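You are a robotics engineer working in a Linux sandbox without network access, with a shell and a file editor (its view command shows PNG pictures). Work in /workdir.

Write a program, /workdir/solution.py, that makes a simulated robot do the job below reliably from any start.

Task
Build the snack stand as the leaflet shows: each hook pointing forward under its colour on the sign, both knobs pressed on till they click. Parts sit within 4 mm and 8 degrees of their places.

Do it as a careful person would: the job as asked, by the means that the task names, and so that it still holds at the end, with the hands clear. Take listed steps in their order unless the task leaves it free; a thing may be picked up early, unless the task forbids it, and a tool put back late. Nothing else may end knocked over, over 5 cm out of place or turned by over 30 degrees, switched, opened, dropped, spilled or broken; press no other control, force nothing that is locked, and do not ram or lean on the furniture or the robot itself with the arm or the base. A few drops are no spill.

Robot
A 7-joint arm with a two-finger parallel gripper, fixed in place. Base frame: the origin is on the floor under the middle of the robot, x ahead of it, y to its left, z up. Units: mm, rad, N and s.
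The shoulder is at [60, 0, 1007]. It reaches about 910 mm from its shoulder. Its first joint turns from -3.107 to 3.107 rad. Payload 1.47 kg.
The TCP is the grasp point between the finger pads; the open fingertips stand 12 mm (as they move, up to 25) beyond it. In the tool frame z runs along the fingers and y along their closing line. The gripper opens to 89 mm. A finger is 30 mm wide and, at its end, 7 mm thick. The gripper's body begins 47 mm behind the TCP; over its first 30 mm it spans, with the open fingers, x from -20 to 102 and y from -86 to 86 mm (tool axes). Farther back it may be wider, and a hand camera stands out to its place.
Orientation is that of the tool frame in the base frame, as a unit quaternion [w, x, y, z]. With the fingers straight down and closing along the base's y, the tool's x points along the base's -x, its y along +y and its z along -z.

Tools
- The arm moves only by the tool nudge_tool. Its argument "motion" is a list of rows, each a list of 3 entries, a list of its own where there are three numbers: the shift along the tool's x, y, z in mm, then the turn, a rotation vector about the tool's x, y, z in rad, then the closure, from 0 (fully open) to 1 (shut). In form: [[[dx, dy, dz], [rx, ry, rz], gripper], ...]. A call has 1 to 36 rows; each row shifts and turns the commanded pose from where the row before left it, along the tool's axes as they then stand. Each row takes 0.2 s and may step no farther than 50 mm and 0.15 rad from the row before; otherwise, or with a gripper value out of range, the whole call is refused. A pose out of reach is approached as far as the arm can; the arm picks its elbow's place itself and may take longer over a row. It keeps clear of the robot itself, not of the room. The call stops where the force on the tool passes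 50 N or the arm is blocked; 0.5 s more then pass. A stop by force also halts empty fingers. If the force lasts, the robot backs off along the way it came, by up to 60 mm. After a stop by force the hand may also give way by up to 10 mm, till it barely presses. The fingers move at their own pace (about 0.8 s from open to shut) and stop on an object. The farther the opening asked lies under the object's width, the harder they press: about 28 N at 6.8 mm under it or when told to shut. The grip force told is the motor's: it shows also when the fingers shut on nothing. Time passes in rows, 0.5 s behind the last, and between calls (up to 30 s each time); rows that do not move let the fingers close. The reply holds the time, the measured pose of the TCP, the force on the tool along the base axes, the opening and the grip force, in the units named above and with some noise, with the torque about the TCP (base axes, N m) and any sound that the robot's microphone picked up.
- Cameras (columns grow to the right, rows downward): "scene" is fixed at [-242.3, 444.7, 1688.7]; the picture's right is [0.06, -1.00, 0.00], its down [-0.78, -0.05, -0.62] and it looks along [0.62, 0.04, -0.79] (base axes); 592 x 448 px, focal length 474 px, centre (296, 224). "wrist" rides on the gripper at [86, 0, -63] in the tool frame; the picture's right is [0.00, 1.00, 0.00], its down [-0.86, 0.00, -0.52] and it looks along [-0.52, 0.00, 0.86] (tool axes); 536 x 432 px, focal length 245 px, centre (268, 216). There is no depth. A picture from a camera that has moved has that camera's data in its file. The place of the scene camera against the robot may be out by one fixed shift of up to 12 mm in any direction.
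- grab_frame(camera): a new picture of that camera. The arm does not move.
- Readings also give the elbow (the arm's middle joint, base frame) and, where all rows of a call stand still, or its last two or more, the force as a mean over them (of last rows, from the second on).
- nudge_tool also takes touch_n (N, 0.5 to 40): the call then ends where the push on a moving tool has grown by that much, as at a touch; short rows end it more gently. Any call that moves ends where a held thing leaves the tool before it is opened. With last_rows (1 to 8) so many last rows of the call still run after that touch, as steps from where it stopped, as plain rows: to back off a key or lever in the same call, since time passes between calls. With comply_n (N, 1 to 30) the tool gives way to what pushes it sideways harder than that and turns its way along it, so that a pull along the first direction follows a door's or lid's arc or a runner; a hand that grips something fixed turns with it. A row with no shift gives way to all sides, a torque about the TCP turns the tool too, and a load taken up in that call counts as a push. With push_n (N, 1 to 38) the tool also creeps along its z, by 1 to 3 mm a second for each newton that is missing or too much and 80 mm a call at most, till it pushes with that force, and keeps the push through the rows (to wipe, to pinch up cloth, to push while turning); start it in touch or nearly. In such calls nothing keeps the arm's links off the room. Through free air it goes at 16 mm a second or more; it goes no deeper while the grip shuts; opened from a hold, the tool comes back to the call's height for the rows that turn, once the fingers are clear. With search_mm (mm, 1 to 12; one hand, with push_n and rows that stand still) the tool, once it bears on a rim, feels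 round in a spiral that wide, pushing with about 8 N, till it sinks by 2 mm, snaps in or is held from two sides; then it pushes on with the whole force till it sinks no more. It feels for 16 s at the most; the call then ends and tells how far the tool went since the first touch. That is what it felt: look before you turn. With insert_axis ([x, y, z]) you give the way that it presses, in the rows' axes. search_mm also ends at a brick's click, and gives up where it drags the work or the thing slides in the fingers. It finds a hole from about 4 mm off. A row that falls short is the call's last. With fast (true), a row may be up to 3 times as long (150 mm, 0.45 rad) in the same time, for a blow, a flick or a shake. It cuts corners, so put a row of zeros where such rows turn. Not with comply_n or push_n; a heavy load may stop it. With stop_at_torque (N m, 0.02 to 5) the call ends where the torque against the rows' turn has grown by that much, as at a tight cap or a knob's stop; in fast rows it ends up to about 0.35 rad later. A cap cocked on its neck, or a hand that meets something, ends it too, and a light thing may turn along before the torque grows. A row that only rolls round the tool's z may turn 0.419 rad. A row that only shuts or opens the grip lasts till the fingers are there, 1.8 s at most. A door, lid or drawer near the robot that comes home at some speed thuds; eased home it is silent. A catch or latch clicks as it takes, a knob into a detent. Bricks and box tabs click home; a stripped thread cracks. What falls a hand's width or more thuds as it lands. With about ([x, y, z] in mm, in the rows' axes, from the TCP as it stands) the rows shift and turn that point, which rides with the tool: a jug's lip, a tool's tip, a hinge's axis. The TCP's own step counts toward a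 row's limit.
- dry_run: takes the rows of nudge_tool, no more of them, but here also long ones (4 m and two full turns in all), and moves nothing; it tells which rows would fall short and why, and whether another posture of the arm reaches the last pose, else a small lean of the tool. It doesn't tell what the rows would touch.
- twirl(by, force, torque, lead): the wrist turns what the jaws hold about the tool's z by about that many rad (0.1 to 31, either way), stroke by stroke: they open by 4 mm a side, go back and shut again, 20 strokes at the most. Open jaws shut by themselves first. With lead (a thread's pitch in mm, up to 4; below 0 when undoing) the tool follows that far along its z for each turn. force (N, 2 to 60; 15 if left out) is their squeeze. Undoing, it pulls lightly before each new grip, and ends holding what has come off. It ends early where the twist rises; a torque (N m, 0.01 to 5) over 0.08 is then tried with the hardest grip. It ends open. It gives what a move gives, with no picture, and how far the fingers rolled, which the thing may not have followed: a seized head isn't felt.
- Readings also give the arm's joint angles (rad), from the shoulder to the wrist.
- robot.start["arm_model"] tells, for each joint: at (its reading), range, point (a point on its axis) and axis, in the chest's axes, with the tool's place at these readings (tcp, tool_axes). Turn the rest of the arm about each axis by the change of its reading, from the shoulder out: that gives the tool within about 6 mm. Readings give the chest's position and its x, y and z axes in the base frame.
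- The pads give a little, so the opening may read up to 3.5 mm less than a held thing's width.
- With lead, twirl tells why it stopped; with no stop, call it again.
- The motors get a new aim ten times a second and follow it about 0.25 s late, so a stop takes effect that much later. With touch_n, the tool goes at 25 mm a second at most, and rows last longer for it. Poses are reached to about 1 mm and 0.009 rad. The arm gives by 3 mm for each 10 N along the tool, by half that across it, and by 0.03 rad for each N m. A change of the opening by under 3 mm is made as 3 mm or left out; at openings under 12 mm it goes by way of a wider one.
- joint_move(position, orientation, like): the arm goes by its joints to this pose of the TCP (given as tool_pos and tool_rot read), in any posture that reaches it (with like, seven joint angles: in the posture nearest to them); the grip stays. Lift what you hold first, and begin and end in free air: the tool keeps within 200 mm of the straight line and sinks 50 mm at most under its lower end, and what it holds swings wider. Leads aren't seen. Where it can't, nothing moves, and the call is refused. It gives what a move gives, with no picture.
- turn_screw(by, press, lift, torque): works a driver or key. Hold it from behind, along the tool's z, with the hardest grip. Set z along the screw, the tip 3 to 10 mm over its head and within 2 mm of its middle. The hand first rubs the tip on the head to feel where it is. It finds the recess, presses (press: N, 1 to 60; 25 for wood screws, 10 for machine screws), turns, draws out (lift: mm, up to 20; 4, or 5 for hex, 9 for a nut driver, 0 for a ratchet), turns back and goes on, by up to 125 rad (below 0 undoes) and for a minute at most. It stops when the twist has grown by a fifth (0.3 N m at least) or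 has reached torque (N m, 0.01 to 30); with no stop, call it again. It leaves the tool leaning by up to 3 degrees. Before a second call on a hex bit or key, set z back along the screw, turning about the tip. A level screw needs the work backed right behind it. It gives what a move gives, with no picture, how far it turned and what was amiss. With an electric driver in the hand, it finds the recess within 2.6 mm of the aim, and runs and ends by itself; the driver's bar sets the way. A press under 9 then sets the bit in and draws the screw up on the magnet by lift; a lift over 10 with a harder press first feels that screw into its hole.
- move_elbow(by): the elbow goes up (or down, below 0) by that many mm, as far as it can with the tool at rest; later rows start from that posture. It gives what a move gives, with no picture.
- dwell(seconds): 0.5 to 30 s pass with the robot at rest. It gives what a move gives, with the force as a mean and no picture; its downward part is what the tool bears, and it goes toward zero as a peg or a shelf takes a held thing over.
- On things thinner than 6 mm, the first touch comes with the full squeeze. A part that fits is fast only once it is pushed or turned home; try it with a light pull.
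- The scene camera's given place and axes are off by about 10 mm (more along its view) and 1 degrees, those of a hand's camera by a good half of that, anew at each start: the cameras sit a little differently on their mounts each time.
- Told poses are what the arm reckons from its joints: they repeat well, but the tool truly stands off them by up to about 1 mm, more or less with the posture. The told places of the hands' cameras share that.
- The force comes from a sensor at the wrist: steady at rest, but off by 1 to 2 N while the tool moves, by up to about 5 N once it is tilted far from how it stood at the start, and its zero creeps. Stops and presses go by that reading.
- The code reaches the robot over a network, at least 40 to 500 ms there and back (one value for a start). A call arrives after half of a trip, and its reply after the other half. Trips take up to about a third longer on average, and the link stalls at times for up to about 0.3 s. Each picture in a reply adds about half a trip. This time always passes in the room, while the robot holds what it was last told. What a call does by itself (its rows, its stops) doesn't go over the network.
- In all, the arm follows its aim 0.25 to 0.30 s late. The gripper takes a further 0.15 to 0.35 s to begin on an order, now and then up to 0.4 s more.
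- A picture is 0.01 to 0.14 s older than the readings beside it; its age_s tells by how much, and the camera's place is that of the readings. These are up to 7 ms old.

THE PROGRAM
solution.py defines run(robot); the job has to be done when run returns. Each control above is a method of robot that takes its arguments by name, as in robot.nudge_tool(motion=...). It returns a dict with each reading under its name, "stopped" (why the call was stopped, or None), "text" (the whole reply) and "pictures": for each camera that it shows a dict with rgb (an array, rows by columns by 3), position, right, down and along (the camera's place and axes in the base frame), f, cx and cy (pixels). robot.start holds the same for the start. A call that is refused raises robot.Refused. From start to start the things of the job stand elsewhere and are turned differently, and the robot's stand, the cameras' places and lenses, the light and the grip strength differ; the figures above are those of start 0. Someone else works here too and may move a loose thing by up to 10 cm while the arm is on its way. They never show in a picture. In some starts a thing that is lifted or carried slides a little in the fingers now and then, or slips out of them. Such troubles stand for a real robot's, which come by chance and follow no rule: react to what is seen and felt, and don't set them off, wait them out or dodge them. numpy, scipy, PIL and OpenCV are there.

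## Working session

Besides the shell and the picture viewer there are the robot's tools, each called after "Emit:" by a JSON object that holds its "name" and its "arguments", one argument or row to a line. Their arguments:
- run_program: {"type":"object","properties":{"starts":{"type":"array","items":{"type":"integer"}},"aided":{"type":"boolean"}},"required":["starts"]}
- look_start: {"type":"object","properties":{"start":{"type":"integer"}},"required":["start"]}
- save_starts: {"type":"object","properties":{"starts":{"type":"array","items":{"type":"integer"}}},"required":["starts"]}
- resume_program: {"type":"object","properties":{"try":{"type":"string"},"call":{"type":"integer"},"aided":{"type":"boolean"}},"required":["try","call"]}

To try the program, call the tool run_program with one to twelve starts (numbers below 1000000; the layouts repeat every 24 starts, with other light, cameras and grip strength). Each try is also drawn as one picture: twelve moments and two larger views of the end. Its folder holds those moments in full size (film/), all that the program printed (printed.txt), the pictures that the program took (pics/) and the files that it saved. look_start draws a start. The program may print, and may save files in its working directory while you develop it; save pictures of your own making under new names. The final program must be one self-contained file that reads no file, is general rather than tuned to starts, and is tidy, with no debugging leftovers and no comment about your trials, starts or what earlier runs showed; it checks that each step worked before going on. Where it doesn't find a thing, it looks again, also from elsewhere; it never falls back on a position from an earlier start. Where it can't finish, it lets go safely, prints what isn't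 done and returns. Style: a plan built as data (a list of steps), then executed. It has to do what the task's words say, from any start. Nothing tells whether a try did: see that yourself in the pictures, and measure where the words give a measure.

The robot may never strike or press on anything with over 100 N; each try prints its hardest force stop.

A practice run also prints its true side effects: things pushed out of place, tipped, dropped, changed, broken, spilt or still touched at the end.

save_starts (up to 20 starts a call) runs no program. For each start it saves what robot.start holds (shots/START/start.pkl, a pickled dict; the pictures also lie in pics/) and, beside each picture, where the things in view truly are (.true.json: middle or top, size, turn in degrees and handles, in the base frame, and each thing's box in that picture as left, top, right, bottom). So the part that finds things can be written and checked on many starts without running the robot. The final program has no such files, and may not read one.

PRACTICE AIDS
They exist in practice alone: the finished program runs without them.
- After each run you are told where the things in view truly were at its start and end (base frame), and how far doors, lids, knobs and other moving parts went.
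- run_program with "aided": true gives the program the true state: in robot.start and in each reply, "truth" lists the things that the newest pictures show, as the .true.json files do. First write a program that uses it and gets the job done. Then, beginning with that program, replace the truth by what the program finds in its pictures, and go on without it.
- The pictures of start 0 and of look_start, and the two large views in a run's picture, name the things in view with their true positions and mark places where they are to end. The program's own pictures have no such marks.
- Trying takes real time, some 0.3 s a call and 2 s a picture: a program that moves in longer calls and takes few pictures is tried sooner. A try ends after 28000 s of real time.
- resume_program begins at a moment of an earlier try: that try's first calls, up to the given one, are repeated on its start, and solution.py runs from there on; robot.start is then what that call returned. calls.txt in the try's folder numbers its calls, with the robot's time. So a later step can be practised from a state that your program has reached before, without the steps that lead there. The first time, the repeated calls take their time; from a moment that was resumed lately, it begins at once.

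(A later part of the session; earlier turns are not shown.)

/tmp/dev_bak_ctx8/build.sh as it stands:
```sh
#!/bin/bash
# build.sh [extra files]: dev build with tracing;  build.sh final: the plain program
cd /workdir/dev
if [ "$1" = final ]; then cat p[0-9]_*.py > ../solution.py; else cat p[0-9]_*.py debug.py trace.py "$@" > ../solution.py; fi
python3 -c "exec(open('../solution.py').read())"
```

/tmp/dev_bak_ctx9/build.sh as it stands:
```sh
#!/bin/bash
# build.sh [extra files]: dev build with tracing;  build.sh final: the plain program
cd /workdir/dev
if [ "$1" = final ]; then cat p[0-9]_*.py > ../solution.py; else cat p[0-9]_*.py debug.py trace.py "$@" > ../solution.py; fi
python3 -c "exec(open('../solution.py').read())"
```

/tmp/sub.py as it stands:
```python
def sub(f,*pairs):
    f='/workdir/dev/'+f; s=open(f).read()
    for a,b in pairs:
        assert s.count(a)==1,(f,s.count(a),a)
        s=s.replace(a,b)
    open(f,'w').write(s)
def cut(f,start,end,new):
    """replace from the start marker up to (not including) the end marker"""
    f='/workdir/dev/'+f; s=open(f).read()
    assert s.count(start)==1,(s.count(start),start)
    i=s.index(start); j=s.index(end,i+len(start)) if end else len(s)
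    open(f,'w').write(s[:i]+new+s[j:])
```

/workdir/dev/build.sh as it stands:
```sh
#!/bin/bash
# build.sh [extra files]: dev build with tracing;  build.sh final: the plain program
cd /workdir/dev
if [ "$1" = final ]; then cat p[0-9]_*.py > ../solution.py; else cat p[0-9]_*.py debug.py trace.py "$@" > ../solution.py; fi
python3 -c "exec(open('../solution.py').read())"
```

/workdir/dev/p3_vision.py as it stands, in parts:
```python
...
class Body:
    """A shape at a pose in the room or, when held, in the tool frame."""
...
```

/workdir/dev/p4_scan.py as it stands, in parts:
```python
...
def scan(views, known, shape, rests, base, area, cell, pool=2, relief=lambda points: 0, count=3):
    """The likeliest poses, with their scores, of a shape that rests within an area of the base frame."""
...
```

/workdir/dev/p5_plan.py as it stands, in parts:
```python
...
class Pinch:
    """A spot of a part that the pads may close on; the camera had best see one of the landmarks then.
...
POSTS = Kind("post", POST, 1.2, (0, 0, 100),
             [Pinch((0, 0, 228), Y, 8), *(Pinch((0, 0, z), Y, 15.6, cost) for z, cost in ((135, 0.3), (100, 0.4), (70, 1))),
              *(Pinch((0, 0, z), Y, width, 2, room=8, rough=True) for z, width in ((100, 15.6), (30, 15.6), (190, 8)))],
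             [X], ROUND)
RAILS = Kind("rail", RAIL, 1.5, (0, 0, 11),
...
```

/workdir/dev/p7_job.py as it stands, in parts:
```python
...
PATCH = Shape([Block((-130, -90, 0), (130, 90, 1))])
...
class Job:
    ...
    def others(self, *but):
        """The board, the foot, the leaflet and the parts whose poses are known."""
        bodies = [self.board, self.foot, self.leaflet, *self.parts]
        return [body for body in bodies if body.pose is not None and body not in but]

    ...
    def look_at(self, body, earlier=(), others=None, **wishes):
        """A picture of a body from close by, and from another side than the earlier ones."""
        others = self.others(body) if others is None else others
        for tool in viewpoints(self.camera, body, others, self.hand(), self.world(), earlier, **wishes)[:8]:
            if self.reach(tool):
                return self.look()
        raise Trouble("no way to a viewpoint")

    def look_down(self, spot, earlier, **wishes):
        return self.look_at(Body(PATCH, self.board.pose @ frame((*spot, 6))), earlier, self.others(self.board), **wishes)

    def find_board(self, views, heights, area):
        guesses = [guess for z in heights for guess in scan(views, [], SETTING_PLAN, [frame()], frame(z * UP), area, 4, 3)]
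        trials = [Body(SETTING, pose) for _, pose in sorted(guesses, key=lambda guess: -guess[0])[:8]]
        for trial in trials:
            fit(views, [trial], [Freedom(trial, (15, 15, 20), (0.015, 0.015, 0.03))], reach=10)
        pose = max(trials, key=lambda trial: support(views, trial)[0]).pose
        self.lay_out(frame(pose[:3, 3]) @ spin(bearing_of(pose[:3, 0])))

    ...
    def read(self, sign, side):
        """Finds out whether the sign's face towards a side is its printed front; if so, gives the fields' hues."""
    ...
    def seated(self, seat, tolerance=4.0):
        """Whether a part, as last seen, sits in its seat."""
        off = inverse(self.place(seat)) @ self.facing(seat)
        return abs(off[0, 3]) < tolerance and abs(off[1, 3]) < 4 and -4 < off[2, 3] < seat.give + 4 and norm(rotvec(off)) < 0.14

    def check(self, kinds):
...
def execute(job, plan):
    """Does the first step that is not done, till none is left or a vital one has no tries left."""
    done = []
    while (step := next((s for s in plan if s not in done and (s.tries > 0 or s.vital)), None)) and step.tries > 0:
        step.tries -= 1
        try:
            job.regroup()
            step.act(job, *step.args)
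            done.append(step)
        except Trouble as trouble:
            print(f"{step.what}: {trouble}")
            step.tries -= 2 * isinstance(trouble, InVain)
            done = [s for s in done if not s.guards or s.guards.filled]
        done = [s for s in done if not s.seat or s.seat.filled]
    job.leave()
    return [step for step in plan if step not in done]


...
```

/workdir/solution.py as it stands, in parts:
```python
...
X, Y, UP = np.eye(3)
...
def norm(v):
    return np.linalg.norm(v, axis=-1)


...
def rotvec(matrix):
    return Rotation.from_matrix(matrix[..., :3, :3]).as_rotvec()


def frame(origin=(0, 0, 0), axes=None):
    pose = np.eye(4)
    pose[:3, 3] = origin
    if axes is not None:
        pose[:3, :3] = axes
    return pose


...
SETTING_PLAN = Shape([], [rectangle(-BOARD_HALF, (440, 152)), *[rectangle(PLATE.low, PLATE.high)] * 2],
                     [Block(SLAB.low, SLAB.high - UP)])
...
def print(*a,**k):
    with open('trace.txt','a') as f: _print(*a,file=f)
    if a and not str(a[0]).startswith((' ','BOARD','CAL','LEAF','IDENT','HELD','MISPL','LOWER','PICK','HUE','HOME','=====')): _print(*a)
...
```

```bash
cd /workdir/dev; cat p0_geom.py p3_vision.py; awk 'length>120{print FILENAME":"FNR": "length}' p*.py
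```

```text
"""Builds the snack stand: posts, rail, hooks, sign and knobs, in the leaflet's order.

Things are found by fitting the edges of their models to the pictures. Grips, routes and
viewpoints are chosen against the same models. Units are mm, rad and N; poses are 4 x 4 matrices.
"""

import copy
import itertools
import math
from contextlib import suppress
from dataclasses import dataclass, field
from functools import cache, cached_property, reduce
from typing import Callable

import cv2
import numpy as np
from scipy.spatial.transform import Rotation

# ---------------------------------------------------------------- geometry

X, Y, UP = np.eye(3)
FINGERS_DOWN = np.diag([1.0, -1.0, -1.0])


def norm(v):
    return np.linalg.norm(v, axis=-1)


def dot(a, b):
    return (a * b).sum(-1)


def unit(v):
    return np.asarray(v, float) / np.maximum(norm(v), 1e-12)[..., None]


def wrap(angle):
    return (angle + math.pi) % math.tau - math.pi


def around(count):
    """So many angles, evenly spread over a full turn."""
    return np.arange(count) * math.tau / count


def turn(vector):
    return Rotation.from_rotvec(vector).as_matrix()


def rotvec(matrix):
    return Rotation.from_matrix(matrix[..., :3, :3]).as_rotvec()


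def frame(origin=(0, 0, 0), axes=None):
    pose = np.eye(4)
    pose[:3, 3] = origin
    if axes is not None:
        pose[:3, :3] = axes
    return pose


def spin(angle, axis=UP):
    return frame(axes=turn(axis * angle))


inverse = np.linalg.inv


def apply(pose, points):
    return np.asarray(points, float) @ pose[:3, :3].T + pose[:3, 3]


def shifted(pose, by):
    moved = np.array(pose)
    moved[..., :3, 3] += by
    return moved


def turned_about(pose, point, vector):
    """A pose turned about one of its points, by a rotation vector of the room."""
    pivot = apply(pose, point)
    return frame(pivot, turn(vector)) @ frame(-pivot) @ pose


def distance(a, b, lever=150):
    """How far apart poses are, with their turn counted at the end of a lever."""
    return norm(a[..., :3, 3] - b[..., :3, 3]) + lever * norm(rotvec(inverse(a) @ b))


def blend(a, b, share):
    step = inverse(a) @ b
    return a @ frame(share * step[:3, 3], turn(share * rotvec(step)))


def towards(a, b, most):
    """The pose on the way from one to another that is no farther from the first than given."""
    return blend(a, b, most / max(distance(a, b), most))


def bearing_of(v):
    return math.atan2(v[1], v[0])


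def swing(start, end):
    """The shortest turn from one direction to another, as a rotation vector."""
    hinge = np.cross(start, end)
    return (unit(hinge) if norm(hinge) > 1e-9 else X) * math.atan2(norm(hinge), dot(start, end))


def tool_axes(bearing, tilt=0.0):
    """Camera side towards the bearing, fingers swung that way from straight down by tilt."""
    return turn(UP * bearing) @ turn(-Y * tilt) @ FINGERS_DOWN


# ---------------------------------------------------------------- seeing

def sample(image, pixels, order=cv2.INTER_LINEAR):
    return cv2.remap(image, np.asarray(pixels, np.float32), None, order, borderMode=cv2.BORDER_REPLICATE)


def slopes_of(image):
    return [cv2.Scharr(image, -1, *way, scale=1 / 32) for way in ((1, 0), (0, 1))]


def clearness_of(across, along, gain):
    """From 0 to 1: how surely a picture that changes so, across and along a line, has an edge there."""
    clear = np.maximum(across - along, 0) * gain
    return clear ** 2 / (clear ** 2 + 1)


CROWD = 16


def weights_of(normals):
    """Weights for the points of an outline, so that those of no one direction outvote the others."""
    return np.minimum(1, CROWD / (np.abs(normals @ normals.T) > 0.97).sum(1))


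@dataclass(eq=False)
class Body:
    """A shape at a pose in the room or, when held, in the tool frame."""
    shape: Shape
    pose: np.ndarray
    held: bool = False

    def seen_in(self, view):
        return view.tool @ self.pose if self.held else self.pose

    @property
    def middle(self):
        return apply(self.pose, self.shape.middle)

    @property
    def hull(self):
        return self.shape.hull.at(self.pose)


@dataclass(eq=False)
class Mount:
    """How a camera truly sits, in the frame in which it is said to sit."""
    pose: np.ndarray = field(default_factory=frame)


class Camera:
    """A camera at some moment, with the tool's pose and opening at that moment."""

    def __init__(self, picture, mount, tool, opening):
        axes = np.array([picture[k] for k in ("right", "down", "along")], float).T
        self.told = frame(picture["position"], Rotation.from_matrix(axes).as_matrix())
        self.focal, self.centre = float(picture["f"]), np.array([picture["cx"], picture["cy"]]) - 0.5
        self.size = np.array(np.shape(picture["rgb"])[1::-1])
        self.mount, self.tool = mount, tool
        self.hand = Body(Shape([], rough=HAND_BODY + fingers(opening - 1, opening + 2)), frame(), True)

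    @property
    def pose(self):
        return self.told @ self.mount.pose

    @property
    def eye(self):
        return self.pose[:3, 3]

    def carried_to(self, tool):
        moved = copy.copy(self)
        moved.tool, moved.told = tool, tool @ inverse(self.tool) @ self.told
        return moved

    def project(self, points):
        local = apply(inverse(self.pose), points)
        return local[..., :2] / np.maximum(local[..., 2:], 1e-3) * self.focal + self.centre

    def rays(self, pixels):
        flat = (pixels - self.centre) / self.focal
        return np.concatenate([flat, np.ones_like(flat[..., :1])], -1) @ self.pose[:3, :3].T

    def on_level(self, pixels, height):
        rays = self.rays(pixels)
        return self.eye + rays * (height - self.eye[2]) / np.minimum(rays[..., 2:], -1e-3)

    def shows(self, points, others=()):
        """Which of the points lie in the picture, hidden neither by the hand nor by the others."""
        pixels = self.project(points)
        clear = ((pixels > 3) & (pixels < self.size - 4)).all(1)
        for body in [self.hand, *others]:
            into = inverse(body.seen_in(self))
            clear[clear] = ~body.shape.hides(apply(into, points[clear]), apply(into, self.eye))
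        return clear


class View(Camera):
    """A camera with its picture."""

    def __init__(self, picture, mount, tool, opening):
        super().__init__(picture, mount, tool, opening)
        self.rgb = np.asarray(picture["rgb"], np.float32)
        self.soft = cv2.GaussianBlur(self.rgb, (0, 0), 0.8)
        self.gain = 1 / (0.035 * cv2.GaussianBlur(self.rgb.mean(2), (0, 0), 5) + 1.2)
        self.slopes, self.masks = slopes_of(self.soft), {}

    def edges(self, body, others=(), spacing=3.0):
        """The body's visible edge points: in the room, in the picture, and their normals there."""
        pose = body.seen_in(self)
        points, tangents = body.shape.outline(apply(inverse(pose), self.eye), spacing / self.focal)
        points, tangents = apply(pose, points), tangents @ pose[:3, :3].T
        clear = self.shows(points, [body, *(o for o in others if o is not body)])
        points, tangents = points[clear], tangents[clear]
        pixels = self.project(points)
        along = unit(self.project(points + 0.1 * tangents) - pixels)
        return points, pixels, along[:, ::-1] * [1, -1]

    def unexplained(self, known):
        """A mask of the picture: 0 along the edges of the known bodies, 1 elsewhere."""
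        key = b"".join(body.pose.tobytes() for body in (self.mount, *known))
        if key not in self.masks:
            self.masks = {key: np.ones(self.size[::-1], np.float32)}
            for body in known:
                _, pixels, normals = self.edges(body, known)
                dashes = pixels[:, None] + normals[:, None, ::-1] * [[4, -4], [-4, 4]]
                cv2.polylines(self.masks[key], list(np.rint(dashes).astype(np.int32)), False, 0, 3)
        return self.masks[key]

    def crossings(self, pixels, normals, reach):
        """Offsets along the normals at which the picture has edges, and their clearness."""
        steps = np.arange(-reach - 1, reach + 2.0)
        lines = pixels[:, None] + steps[:, None] * normals[:, None]
        aside = normals[:, None, ::-1] * [2, -2]
        gx, gy = (sum(sample(s, lines + k * aside, cv2.INTER_CUBIC) for k in (-1, 0, 1)) / 3 for s in self.slopes)
        nx, ny = normals[:, 0, None, None], normals[:, 1, None, None]
        across, along = (np.sqrt((g ** 2).mean(2)) for g in (gx * nx + gy * ny, gx * ny - gy * nx))
        before, here, after = across[:, :-2], across[:, 1:-1], across[:, 2:]
        offsets = steps[1:-1] + np.clip((after - before) / (4 * here - 2 * (before + after) + 1e-9), -0.5, 0.5)
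        clearness = clearness_of(here, along[:, 1:-1], 2.2 * sample(self.gain, pixels[:, None]))
        return offsets, (here >= before) * (here > after) * clearness

    def sensitivity(self, points, normals, pivot, axes):
        """Pixels moved along the normals for a shift along, and a turn about, the axes."""
        local = apply(inverse(self.pose), points)
        push = np.c_[normals, -dot(normals, local[:, :2]) / local[:, 2]] * (self.focal / local[:, 2:])
        push = push @ self.pose[:3, :3].T
        return np.c_[push @ axes, np.cross(points - pivot, push) @ axes]


class Freedom:
    """How far a body or a mount may be off: shifts (mm) and turns (rad) in axes at a pivot."""

    def __init__(self, owner, shifts=(0, 0, 0), turns=(0, 0, 0), pivot=(0, 0, 0), axes=None):
        self.owner, self.start = owner, owner.pose
        self.hub = frame(apply(owner.pose, pivot), owner.pose[:3, :3] if axes is None else axes)
        spread = np.r_[shifts, turns].astype(float)
        self.spread = np.diag(spread)[:, spread > 0]

    def set(self, amounts):
        step = self.spread @ amounts
        self.owner.pose = self.hub @ frame(step[:3], turn(step[3:])) @ inverse(self.hub) @ self.start
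        self.pivot = apply(self.hub, step[:3])

    def effect(self, view, body, points, normals):
        if self.owner is view.mount:
            base, sign = view.told, -1
        else:
            base, sign = view.tool if body.held else frame(), self.owner is body
        axes = base[:3, :3] @ self.hub[:3, :3]
        return sign * view.sensitivity(points, normals, apply(base, self.pivot), axes) @ self.spread


def agreement(moves, offsets, clearness, blur):
    return clearness * np.exp(-0.5 * ((offsets - moves[:, None]) / blur) ** 2)


def settle(slopes, offsets, clearness, known, step, blurs):
    """Robust least squares from a first step; gives the step and how well the edges then agree."""
    for blur in blurs:
        votes = agreement(slopes @ step, offsets, clearness, blur)
        total = votes.sum(1) + 1e-9
        weighted = slopes.T * (total / (total + 0.5) / blur ** 2)
        step = np.linalg.solve(weighted @ slopes + np.eye(len(step)),
                               weighted @ ((votes * offsets).sum(1) / total) - known)
    score = agreement(slopes @ step, offsets, clearness, blurs[-1]).max(1).sum()
    return step, score - 0.5 * norm(known + step) ** 2


def promising_steps(slopes, offsets, clearness, reach, count):
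    """The best of many trial steps, scored against widened edges."""
    blur = max(1.2, reach / 8)
    grid = np.arange(-reach - 1, reach + 2)
    table = np.stack([agreement(np.full(len(slopes), g), offsets, clearness, blur).max(1) for g in grid], 1)
    table[:, [0, -1]] = 0
    rows = np.arange(0, len(slopes), 1 + len(slopes) // 500)
    random = np.random.default_rng(0)
    steps = np.zeros((1, slopes.shape[1]))
    for width in (1.0, 0.4, 0.15):
        seeds = steps[random.integers(len(steps), size=1500)]
        steps = np.vstack([steps, seeds + width * random.normal(size=seeds.shape)])
        cells = np.clip(np.rint(steps @ slopes[rows].T).astype(int) + reach + 1, 0, len(grid) - 1)
        steps = steps[np.argsort(0.5 * (steps ** 2).sum(1) - table[rows, cells].sum(1))[:40]]
    return steps[::len(steps) // count], blur


def fit(views, bodies, freedoms, others=(), reach=8):
    """Moves what is free until the bodies' edges lie on those of the pictures."""
    sizes = np.cumsum([f.spread.shape[1] for f in freedoms])
    amounts = np.zeros(sizes[-1])
    for span in (reach, 4, 3, 0):
        for freedom, part in zip(freedoms, np.split(amounts, sizes[:-1])):
            freedom.set(part)
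        found = []
        for view in views if span else ():
            for body in bodies:
                points, pixels, normals = view.edges(body, [*bodies, *others])
                if len(points):
                    slopes = np.hstack([f.effect(view, body, points, normals) for f in freedoms])
                    offsets, clearness = view.crossings(pixels, normals, span)
                    found.append((slopes, offsets, clearness * weights_of(normals)[:, None]))
        if not found:
            break
        slopes, offsets, clearness = (np.vstack(column) for column in zip(*found))
        steps, blurs = [0 * amounts], [1.2, 0.9, 0.8, 0.8]
        if span > 4:
            steps, blur = promising_steps(slopes, offsets, clearness, span, 5)
            blurs = np.geomspace(blur, 1.0, 6)
        tries = [settle(slopes, offsets, clearness, amounts, step, blurs) for step in steps]
        amounts = amounts + max(tries, key=lambda t: t[1])[0]


def support(views, body, others=()):
    """The share of a body's visible edges that the pictures bear out, and their count.

    Edges that the other bodies account for are left out.
    """
    borne, count = 0.0, 0.0
    for view in views:
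        points, pixels, normals = view.edges(body, others)
        if len(points):
            mask = view.unexplained([other for other in others if other is not body])
            weights = weights_of(normals) * sample(mask, pixels[:, None])[:, 0]
            borne += weights @ agreement(np.zeros(len(points)), *view.crossings(pixels, normals, 2), 0.8).max(1)
            count += weights.sum()
    return borne / (count + 5), count
p5_plan.py:210: 124
p7_job.py:186: 121
p7_job.py:189: 123
p7_job.py:427: 128
```

```bash
cd /workdir/dev; export OMP_NUM_THREADS=1; python3 - <<'E'
exec(open('/tmp/sub.py').read())
sub('p5_plan.py',
('''             [Pinch((0, 0, 228), Y, 8), *(Pinch((0, 0, z), Y, 15.6, cost) for z, cost in ((135, 0.3), (100, 0.4), (70, 1))),
''','''             [Pinch((0, 0, 228), Y, 8),
              *(Pinch((0, 0, z), Y, 15.6, cost) for z, cost in ((135, 0.3), (100, 0.4), (70, 1))),
'''))
sub('p7_job.py',
('''        return self.look_at(Body(PATCH, self.board.pose @ frame((*spot, 6))), earlier, self.others(self.board), **wishes)
''','''        patch = Body(PATCH, self.board.pose @ frame((*spot, 6)))
        return self.look_at(patch, earlier, self.others(self.board), **wishes)
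'''),
('''        guesses = [guess for z in heights for guess in scan(views, [], SETTING_PLAN, [frame()], frame(z * UP), area, 4, 3)]
''','''        guesses = [guess for z in heights
                   for guess in scan(views, [], SETTING_PLAN, [frame()], frame(z * UP), area, 4, 3)]
'''),
('''        return abs(off[0, 3]) < tolerance and abs(off[1, 3]) < 4 and -4 < off[2, 3] < seat.give + 4 and norm(rotvec(off)) < 0.14
''','''        aside, back, up = off[:3, 3]
        return abs(aside) < tolerance and abs(back) < 4 and -4 < up < seat.give + 4 and norm(rotvec(off)) < 0.14
'''),
('''        except Trouble as trouble:
            print(f"{step.what}: {trouble}")''','''        except (Trouble, ValueError) as trouble:
            print(f"{step.what}: {trouble}")'''))
sub('p3_vision.py',
('''# ---------------------------------------------------------------- seeing

def sample''','''# ---------------------------------------------------------------- seeing

CROWD = 16


def sample'''),
('''CROWD = 16


def weights_of''','''def weights_of'''))
s=open('p4_scan.py').read().replace('\n\n\n\ndef','\n\n\ndef'); open('p4_scan.py','w').write(s)
E
./build.sh final; cd ..; awk 'length>120{print FILENAME":"FNR": "length}' solution.py; python3 -m pyflakes solution.py 2>&1 | head; python3 - <<'E'
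import ast,re,collections
src=open('/workdir/solution.py').read(); t=ast.parse(src)
words=collections.Counter(re.findall(r'[A-Za-z_]\w*',re.sub(r'""".*?"""','',src,flags=re.S)))
for n in ast.walk(t):
    names=[]
    if isinstance(n,(ast.FunctionDef,ast.ClassDef)): names=[n.name]
    if isinstance(n,ast.Name) and isinstance(n.ctx,ast.Store): names=[n.id]
    if isinstance(n,ast.Attribute) and isinstance(n.ctx,ast.Store): names=[n.attr]
    if isinstance(n,ast.arg): names=[n.arg]
    for x in names:
        if words[x]<2: print('once',x,n.lineno)
for m in re.finditer(r'\n{4,}',src): print('blank',src[:m.start()].count('\n'))
for m in re.finditer(r'[^\n]\n\n# ---',src): print('single blank before section',src[:m.start()].count('\n'))
E
```

```text
python3.13: No module named pyflakes
once __add__ 204
single blank before section 16
single blank before section 346
single blank before section 625
```

```bash
cd /workdir/dev; sed -n 620,630p ../solution.py; cat > sum.sh <<'E'
#!/bin/bash
# sum.sh RUN : one line per start: troubles
for d in /workdir/runs/$1_start*; do f=$d/trace.txt; [ -f $f ] || f=$d/printed.txt; echo "$(basename $d) oor=$(grep -c 'out of reach' $f) $(grep -E '^(find|fit|press|check|secure|read|not done|Trace|the stand)' $f | sed 's/stopped in row [0-9]*: //; s/; the commanded.*//' | cut -c1-80 | uniq -c | tr -s ' ' | tr '\n' ';')"; done | cut -c1-${2:-420}
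E
chmod +x sum.sh; ./build.sh
```

```text
        points, pixels, normals = view.edges(body, others)
        if len(points):
            mask = view.unexplained([other for other in others if other is not body])
            weights = weights_of(normals) * sample(mask, pixels[:, None])[:, 0]
            borne += weights @ agreement(np.zeros(len(points)), *view.crossings(pixels, normals, 2), 0.8).max(1)
            count += weights.sum()
    return borne / (count + 5), count

# ---------------------------------------------------------------- searching pictures

DIRECTIONS, LAYER, UNSEEN = 8, 6.0, 0.15
```

Emit:
{"name": "run_program", "arguments": {
  "starts": [66,67,68,69,70,71,72,73],
  "aided": true
}}

```text
start 66: the program ran to its end; ended at 804 s after 431 calls; force stops 0; side effects: none; picture: runs/038_start66/film.png
truly, at the start (base frame, mm): stand post middle [527.0, 315.0, 880.0], turned -45.0 degrees; stand post middle [590.0, 251.0, 880.0], turned -45.0 degrees; packet hook middle [530.0, 120.0, 778.0], turned -45.0 degrees; packet hook middle [417.0, 233.0, 778.0], turned -45.0 degrees; packet hook middle [473.0, 176.0, 778.0], turned -45.0 degrees; hook rail middle [-11.0, 513.0, 760.0], turned -46.0 degrees; snack sign middle [120.0, 651.0, 784.0], turned -45.0 degrees; end knob middle [294.0, 182.0, 760.0], turned 102.0 degrees; end knob middle [352.0, 166.0, 760.0], turned -9.0 degrees
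truly, at the end (base frame, mm): stand post middle [268.0, 559.0, 886.0], turned -16.0 degrees; stand post middle [446.0, 382.0, 886.0], turned 14.0 degrees; packet hook middle [270.0, 492.0, 932.0], turned -45.0 degrees; packet hook middle [323.0, 438.0, 932.0], turned -45.0 degrees; packet hook middle [381.0, 381.0, 932.0], turned -45.0 degrees; hook rail middle [357.0, 470.0, 926.0], turned -45.0 degrees; snack sign middle [357.0, 471.0, 972.0], turned -45.0 degrees; end knob middle [446.0, 382.0, 1022.0], turned -56.0 degrees; end knob middle [268.0, 559.0, 1022.0], turned -101.0 degrees; grey work board middle [286.0, 400.0, 761.0], turned -45.0 degrees; stand foot middle [327.0, 440.0, 768.0], turned -45.0 degrees
truly, parts that move: left curtain slides from 0 (shut) to 806 (open) mm: 644.6 at the start, 644.6 to 644.6 on the way, 644.6 at the end
the stand is built

start 67: the program ran to its end; ended at 1018 s after 452 calls; force stops 0; side effects: none; picture: runs/038_start67/film.png
truly, at the start (base frame, mm): stand post middle [545.0, -150.0, 880.0], turned -90.0 degrees; stand post middle [545.0, -240.0, 880.0], turned -90.0 degrees; packet hook middle [409.0, -290.0, 778.0], turned -90.0 degrees; packet hook middle [409.0, -130.0, 778.0], turned -90.0 degrees; packet hook middle [409.0, -210.0, 778.0], turned -90.0 degrees; hook rail middle [327.0, 408.0, 760.0], turned -87.0 degrees; snack sign middle [495.0, 375.0, 784.0], turned -90.0 degrees; end knob middle [307.0, 192.0, 760.0], turned 51.0 degrees; end knob middle [291.0, -89.0, 760.0], turned 91.0 degrees; grey work board middle [435.0, 80.0, 761.0], turned -90.0 degrees; stand foot middle [493.0, 80.0, 768.0], turned -90.0 degrees
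truly, at the end (base frame, mm): stand post middle [535.0, 205.0, 886.0], turned -29.0 degrees; stand post middle [535.0, -45.0, 886.0], turned -23.0 degrees; packet hook middle [489.0, 159.0, 932.0], turned -90.0 degrees; packet hook middle [489.0, 80.0, 932.0], turned -90.0 degrees; packet hook middle [489.0, 1.0, 932.0], turned -90.0 degrees; hook rail middle [535.0, 80.0, 926.0], turned -90.0 degrees; snack sign middle [535.0, 81.0, 972.0], turned -90.0 degrees; end knob middle [535.0, 205.0, 1022.0], turned 94.0 degrees; end knob middle [535.0, -44.0, 1022.0], turned -79.0 degrees; grey work board middle [435.0, 80.0, 761.0], turned -90.0 degrees; stand foot middle [493.0, 80.0, 768.0], turned -90.0 degrees
truly, parts that move: left curtain slides from 0 (shut) to 806 (open) mm: 644.6 at the start, 644.6 to 644.6 on the way, 644.6 at the end
the stand is built

start 68: the program ran to its end; ended at 748 s after 403 calls; force stops 0; side effects: none; picture: runs/038_start68/film.png
truly, at the start (base frame, mm): stand post middle [668.0, 315.0, 880.0], turned -45.0 degrees; stand post middle [732.0, 251.0, 880.0], turned -45.0 degrees; packet hook middle [671.0, 120.0, 778.0], turned -45.0 degrees; packet hook middle [558.0, 233.0, 778.0], turned -45.0 degrees; packet hook middle [615.0, 176.0, 778.0], turned -45.0 degrees; hook rail middle [105.0, 571.0, 760.0], turned 164.0 degrees; snack sign middle [262.0, 651.0, 784.0], turned -45.0 degrees; end knob middle [485.0, 224.0, 760.0], turned -152.0 degrees; end knob middle [526.0, 138.0, 760.0], turned 23.0 degrees
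truly, at the end (base frame, mm): stand post middle [410.0, 558.0, 886.0], turned -16.0 degrees; stand post middle [587.0, 382.0, 886.0], turned -30.0 degrees; packet hook middle [410.0, 492.0, 932.0], turned -45.0 degrees; packet hook middle [465.0, 438.0, 932.0], turned -45.0 degrees; packet hook middle [521.0, 382.0, 932.0], turned -45.0 degrees; hook rail middle [498.0, 470.0, 926.0], turned 135.0 degrees; snack sign middle [499.0, 470.0, 972.0], turned -45.0 degrees; end knob middle [587.0, 382.0, 1022.0], turned -154.0 degrees; end knob middle [410.0, 558.0, 1022.0], turned 176.0 degrees; grey work board middle [428.0, 400.0, 761.0], turned -45.0 degrees; stand foot middle [468.0, 440.0, 768.0], turned -45.0 degrees
truly, parts that move: left curtain slides from 0 (shut) to 806 (open) mm: 644.6 at the start, 644.6 to 644.6 on the way, 644.6 at the end
fit the right knob: the arm fell short
the stand is built

start 69: the program ran to its end; ended at 864 s after 448 calls; force stops 0; side effects: none; picture: runs/038_start69/film.png
truly, at the start (base frame, mm): stand post middle [668.0, 315.0, 880.0], turned -45.0 degrees; stand post middle [732.0, 251.0, 880.0], turned -45.0 degrees; packet hook middle [671.0, 120.0, 778.0], turned -45.0 degrees; packet hook middle [558.0, 233.0, 778.0], turned -45.0 degrees; packet hook middle [615.0, 176.0, 778.0], turned -45.0 degrees; hook rail middle [155.0, 559.0, 760.0], turned -98.0 degrees; snack sign middle [262.0, 651.0, 784.0], turned -45.0 degrees; end knob middle [439.0, 262.0, 760.0], turned -49.0 degrees; end knob middle [485.0, 216.0, 760.0], turned -132.0 degrees
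truly, at the end (base frame, mm): stand post middle [410.0, 559.0, 886.0], turned -14.0 degrees; stand post middle [587.0, 382.0, 886.0], turned -30.0 degrees; packet hook middle [411.0, 493.0, 931.0], turned -45.0 degrees; packet hook middle [464.0, 439.0, 931.0], turned -45.0 degrees; packet hook middle [522.0, 382.0, 933.0], turned -45.0 degrees; hook rail middle [499.0, 470.0, 926.0], turned -45.0 degrees; snack sign middle [498.0, 470.0, 972.0], turned -45.0 degrees; end knob middle [410.0, 559.0, 1022.0], turned -108.0 degrees; end knob middle [587.0, 382.0, 1022.0], turned -132.0 degrees; grey work board middle [428.0, 400.0, 761.0], turned -45.0 degrees; stand foot middle [468.0, 440.0, 768.0], turned -45.0 degrees
truly, parts that move: left curtain slides from 0 (shut) to 806 (open) mm: 644.6 at the start, 644.6 to 644.6 on the way, 644.6 at the end
the stand is built

start 70: the program ran to its end; ended at 1055 s after 502 calls; force stops 0; side effects: none; picture: runs/038_start70/film.png
truly, at the start (base frame, mm): stand post middle [633.0, 279.0, 880.0], turned -45.0 degrees; stand post middle [696.0, 216.0, 880.0], turned -45.0 degrees; packet hook middle [636.0, 84.0, 778.0], turned -45.0 degrees; packet hook middle [523.0, 197.0, 778.0], turned -45.0 degrees; packet hook middle [579.0, 141.0, 778.0], turned -45.0 degrees; hook rail middle [206.0, 688.0, 760.0], turned 133.0 degrees; snack sign middle [226.0, 615.0, 784.0], turned -45.0 degrees; end knob middle [312.0, 270.0, 760.0], turned -32.0 degrees; end knob middle [102.0, 390.0, 752.0], turned -143.0 degrees; grey work board middle [392.0, 364.0, 761.0], turned -45.0 degrees; stand foot middle [433.0, 405.0, 768.0], turned -45.0 degrees
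truly, at the end (base frame, mm): stand post middle [375.0, 523.0, 886.0], turned -14.0 degrees; stand post middle [551.0, 347.0, 886.0], turned -28.0 degrees; packet hook middle [374.0, 459.0, 931.0], turned -45.0 degrees; packet hook middle [431.0, 402.0, 931.0], turned -45.0 degrees; packet hook middle [485.0, 348.0, 931.0], turned -45.0 degrees; hook rail middle [463.0, 435.0, 926.0], turned 135.0 degrees; snack sign middle [463.0, 435.0, 972.0], turned -45.0 degrees; end knob middle [375.0, 523.0, 1022.0], turned -108.0 degrees; end knob middle [551.0, 347.0, 1022.0], turned -35.0 degrees; grey work board middle [392.0, 364.0, 761.0], turned -45.0 degrees; stand foot middle [433.0, 405.0, 768.0], turned -45.0 degrees
truly, parts that move: left curtain slides from 0 (shut) to 806 (open) mm: 644.6 at the start, 644.6 to 644.6 on the way, 644.6 at the end
the stand is built

start 71: the program ran to its end; ended at 1106 s after 551 calls; force stops 0; side effects: none; picture: runs/038_start71/film.png
truly, at the start (base frame, mm): stand post middle [545.0, -100.0, 880.0], turned -90.0 degrees; stand post middle [545.0, -190.0, 880.0], turned -90.0 degrees; packet hook middle [409.0, -240.0, 778.0], turned -90.0 degrees; packet hook middle [409.0, -80.0, 778.0], turned -90.0 degrees; packet hook middle [409.0, -160.0, 778.0], turned -90.0 degrees; hook rail middle [343.0, 391.0, 760.0], turned -109.0 degrees; snack sign middle [495.0, 425.0, 784.0], turned -90.0 degrees; end knob middle [318.0, -53.0, 760.0], turned -92.0 degrees; end knob middle [324.0, 15.0, 760.0], turned 117.0 degrees; stand leaflet middle [706.0, 464.0, 873.0], turned -90.0 degrees; grey work board middle [435.0, 130.0, 761.0], turned -90.0 degrees; stand foot middle [493.0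, 130.0, 768.0], turned -90.0 degrees
truly, at the end (base frame, mm): stand post middle [535.0, 255.0, 886.0], turned -61.0 degrees; stand post middle [535.0, 5.0, 886.0], turned -30.0 degrees; packet hook middle [489.0, 209.0, 932.0], turned -90.0 degrees; packet hook middle [489.0, 132.0, 932.0], turned -90.0 degrees; packet hook middle [489.0, 53.0, 932.0], turned -90.0 degrees; hook rail middle [535.0, 130.0, 926.0], turned -90.0 degrees; snack sign middle [535.0, 130.0, 972.0], turned -90.0 degrees; end knob middle [535.0, 255.0, 1022.0], turned -176.0 degrees; end knob middle [535.0, 5.0, 1022.0], turned -73.0 degrees; grey work board middle [435.0, 130.0, 761.0], turned -90.0 degrees; stand foot middle [493.0, 130.0, 768.0], turned -90.0 degrees
truly, parts that move: left curtain slides from 0 (shut) to 806 (open) mm: 644.6 at the start, 644.6 to 644.6 on the way, 644.6 at the end
fit the middle hook: stopped in row 8: the held thing left the tool; the commanded pose is now the measured one
fit the middle hook: the hook is not where it was
the stand is built

start 72: the program ran to its end; ended at 816 s after 411 calls; force stops 0; side effects: none; picture: runs/038_start72/film.png
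truly, at the start (base frame, mm): stand post middle [633.0, 350.0, 880.0], turned -45.0 degrees; stand post middle [696.0, 287.0, 880.0], turned -45.0 degrees; packet hook middle [636.0, 155.0, 778.0], turned -45.0 degrees; packet hook middle [523.0, 268.0, 778.0], turned -45.0 degrees; packet hook middle [579.0, 212.0, 778.0], turned -45.0 degrees; hook rail middle [127.0, 655.0, 760.0], turned 147.0 degrees; snack sign middle [226.0, 686.0, 784.0], turned -45.0 degrees; end knob middle [414.0, 334.0, 760.0], turned 53.0 degrees; end knob middle [453.0, 292.0, 760.0], turned 58.0 degrees; grey work board middle [392.0, 435.0, 761.0], turned -45.0 degrees; stand foot middle [433.0, 476.0, 768.0], turned -45.0 degrees
truly, at the end (base frame, mm): stand post middle [375.0, 594.0, 886.0], turned -15.0 degrees; stand post middle [551.0, 417.0, 886.0], turned -29.0 degrees; packet hook middle [375.0, 530.0, 932.0], turned -45.0 degrees; packet hook middle [431.0, 474.0, 933.0], turned -45.0 degrees; packet hook middle [486.0, 418.0, 931.0], turned -45.0 degrees; hook rail middle [463.0, 506.0, 926.0], turned -45.0 degrees; snack sign middle [463.0, 506.0, 972.0], turned -45.0 degrees; end knob middle [551.0, 417.0, 1022.0], turned -101.0 degrees; end knob middle [374.0, 594.0, 1022.0], turned -132.0 degrees; grey work board middle [392.0, 435.0, 761.0], turned -45.0 degrees; stand foot middle [433.0, 476.0, 768.0], turned -45.0 degrees
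truly, parts that move: left curtain slides from 0 (shut) to 806 (open) mm: 644.6 at the start, 644.6 to 644.6 on the way, 644.6 at the end
the stand is built

start 73: the program ran to its end; ended at 837 s after 444 calls; force stops 0; side effects: none; picture: runs/038_start73/film.png
truly, at the start (base frame, mm): stand post middle [668.0, 315.0, 880.0], turned -45.0 degrees; stand post middle [732.0, 251.0, 880.0], turned -45.0 degrees; packet hook middle [671.0, 120.0, 778.0], turned -45.0 degrees; packet hook middle [558.0, 233.0, 778.0], turned -45.0 degrees; packet hook middle [615.0, 176.0, 778.0], turned -45.0 degrees; hook rail middle [124.0, 586.0, 760.0], turned 137.0 degrees; snack sign middle [262.0, 651.0, 784.0], turned -45.0 degrees; end knob middle [325.0, 300.0, 760.0], turned -129.0 degrees; end knob middle [396.0, 255.0, 760.0], turned -150.0 degrees; grey work board middle [428.0, 400.0, 761.0], turned -45.0 degrees; stand foot middle [468.0, 440.0, 768.0], turned -45.0 degrees
truly, at the end (base frame, mm): stand post middle [410.0, 559.0, 886.0], turned -16.0 degrees; stand post middle [587.0, 382.0, 886.0], turned -30.0 degrees; packet hook middle [410.0, 493.0, 932.0], turned -45.0 degrees; packet hook middle [466.0, 437.0, 932.0], turned -45.0 degrees; packet hook middle [522.0, 383.0, 933.0], turned -45.0 degrees; hook rail middle [499.0, 470.0, 926.0], turned 135.0 degrees; snack sign middle [499.0, 470.0, 972.0], turned -45.0 degrees; end knob middle [587.0, 382.0, 1022.0], turned -154.0 degrees; end knob middle [410.0, 559.0, 1022.0], turned -131.0 degrees; grey work board middle [428.0, 400.0, 761.0], turned -45.0 degrees; stand foot middle [468.0, 440.0, 768.0], turned -45.0 degrees
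truly, parts that move: left curtain slides from 0 (shut) to 806 (open) mm: 644.6 at the start, 644.6 to 644.6 on the way, 644.6 at the end
fit the rail: stopped in row 8: the held thing left the tool; the commanded pose is now the measured one
the stand is built
```

```bash
cd /workdir/dev; ./sum.sh 038; ls ../runs/038_start66 | grep -v pkl | head -20; ls ../runs/038_start66/film | head -30; grep -A3 "fell short" ../runs/038_start68/trace.txt | cut -c1-260 | head -3; grep -B4 "fell short" ../runs/038_start68/trace.txt | cut -c1-330
```

```text
038_start66 oor=1  1 the stand is built;
038_start67 oor=0  1 the stand is built;
038_start68 oor=2  1 fit the right knob: the arm fell short; 1 the stand is built;
038_start69 oor=1  1 the stand is built;
038_start70 oor=0  1 the stand is built;
038_start71 oor=2  1 fit the middle hook: the held thing left the tool; 1 fit the middle hook: the hook is not where it was; 1 the stand is built;
038_start72 oor=0  1 the stand is built;
038_start73 oor=0  1 fit the rail: the held thing left the tool; 1 the stand is built;
calls.txt
film
film.png
pics
printed.txt
solution.py
trace.txt
00_0s.png
01_18s.png
02_60s.png
03_96s.png
04_132s.png
05_195s.png
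06_246s.png
07_346s.png
08_429s.png
09_532s.png
10_734s.png
11_804s.png
fit the right knob: the arm fell short
HOME twist 3.1
  #375 nudge3 {'touch_n': 5} t=698.4 p=[561.3, 363.1, 1063.7] F=[-1.1, 0.3, 0.8] M=[0.01, 0.18, -0.21] o=50.5/0.1 q=[-1.0, -0.7, 1.5, 2.3, 3.0, 0.8, -2.3] ez=1233
  #372 nudge11 {'touch_n': 4} t=693.6 p=[576.4, 374.4, 1033.6] F=[-1.3, 0.1, 1.4] M=[0.01, 0.15, -0.2] o=22.4/28.0 q=[-1.1, -0.9, 1.7, 2.2, 3.1, 0.8, -2.2] ez=1194 stopped in row 8: TOUCH
LOWERED left 2.3 of 18 [125.2, 100.9, 259.8] [0, -2, -1701]
  #373 nudge1  t=695.1 p=[575.6, 374.4, 1033.6] F=[-1.1, 0.2, 0.7] M=[0.01, 0.16, -0.19] o=50.5/0.0 q=[-1.1, -0.9, 1.7, 2.2, 3.1, 0.8, -2.2] ez=1195
  #374 nudge4  t=696.2 p=[561.4, 363.5, 1033.3] F=[-1.1, 0.1, 1.0] M=[-0.01, 0.19, -0.18] o=50.5/0.1 q=[-1.1, -0.9, 1.6, 2.3, 3.1, 0.8, -2.2] ez=1198 out of reach, approached as far as the arm can: row 2 (row 2: the arm would meet the robot's body; short by 4.0 mm and 0.0 rad)
fit the right knob: the arm fell short
```

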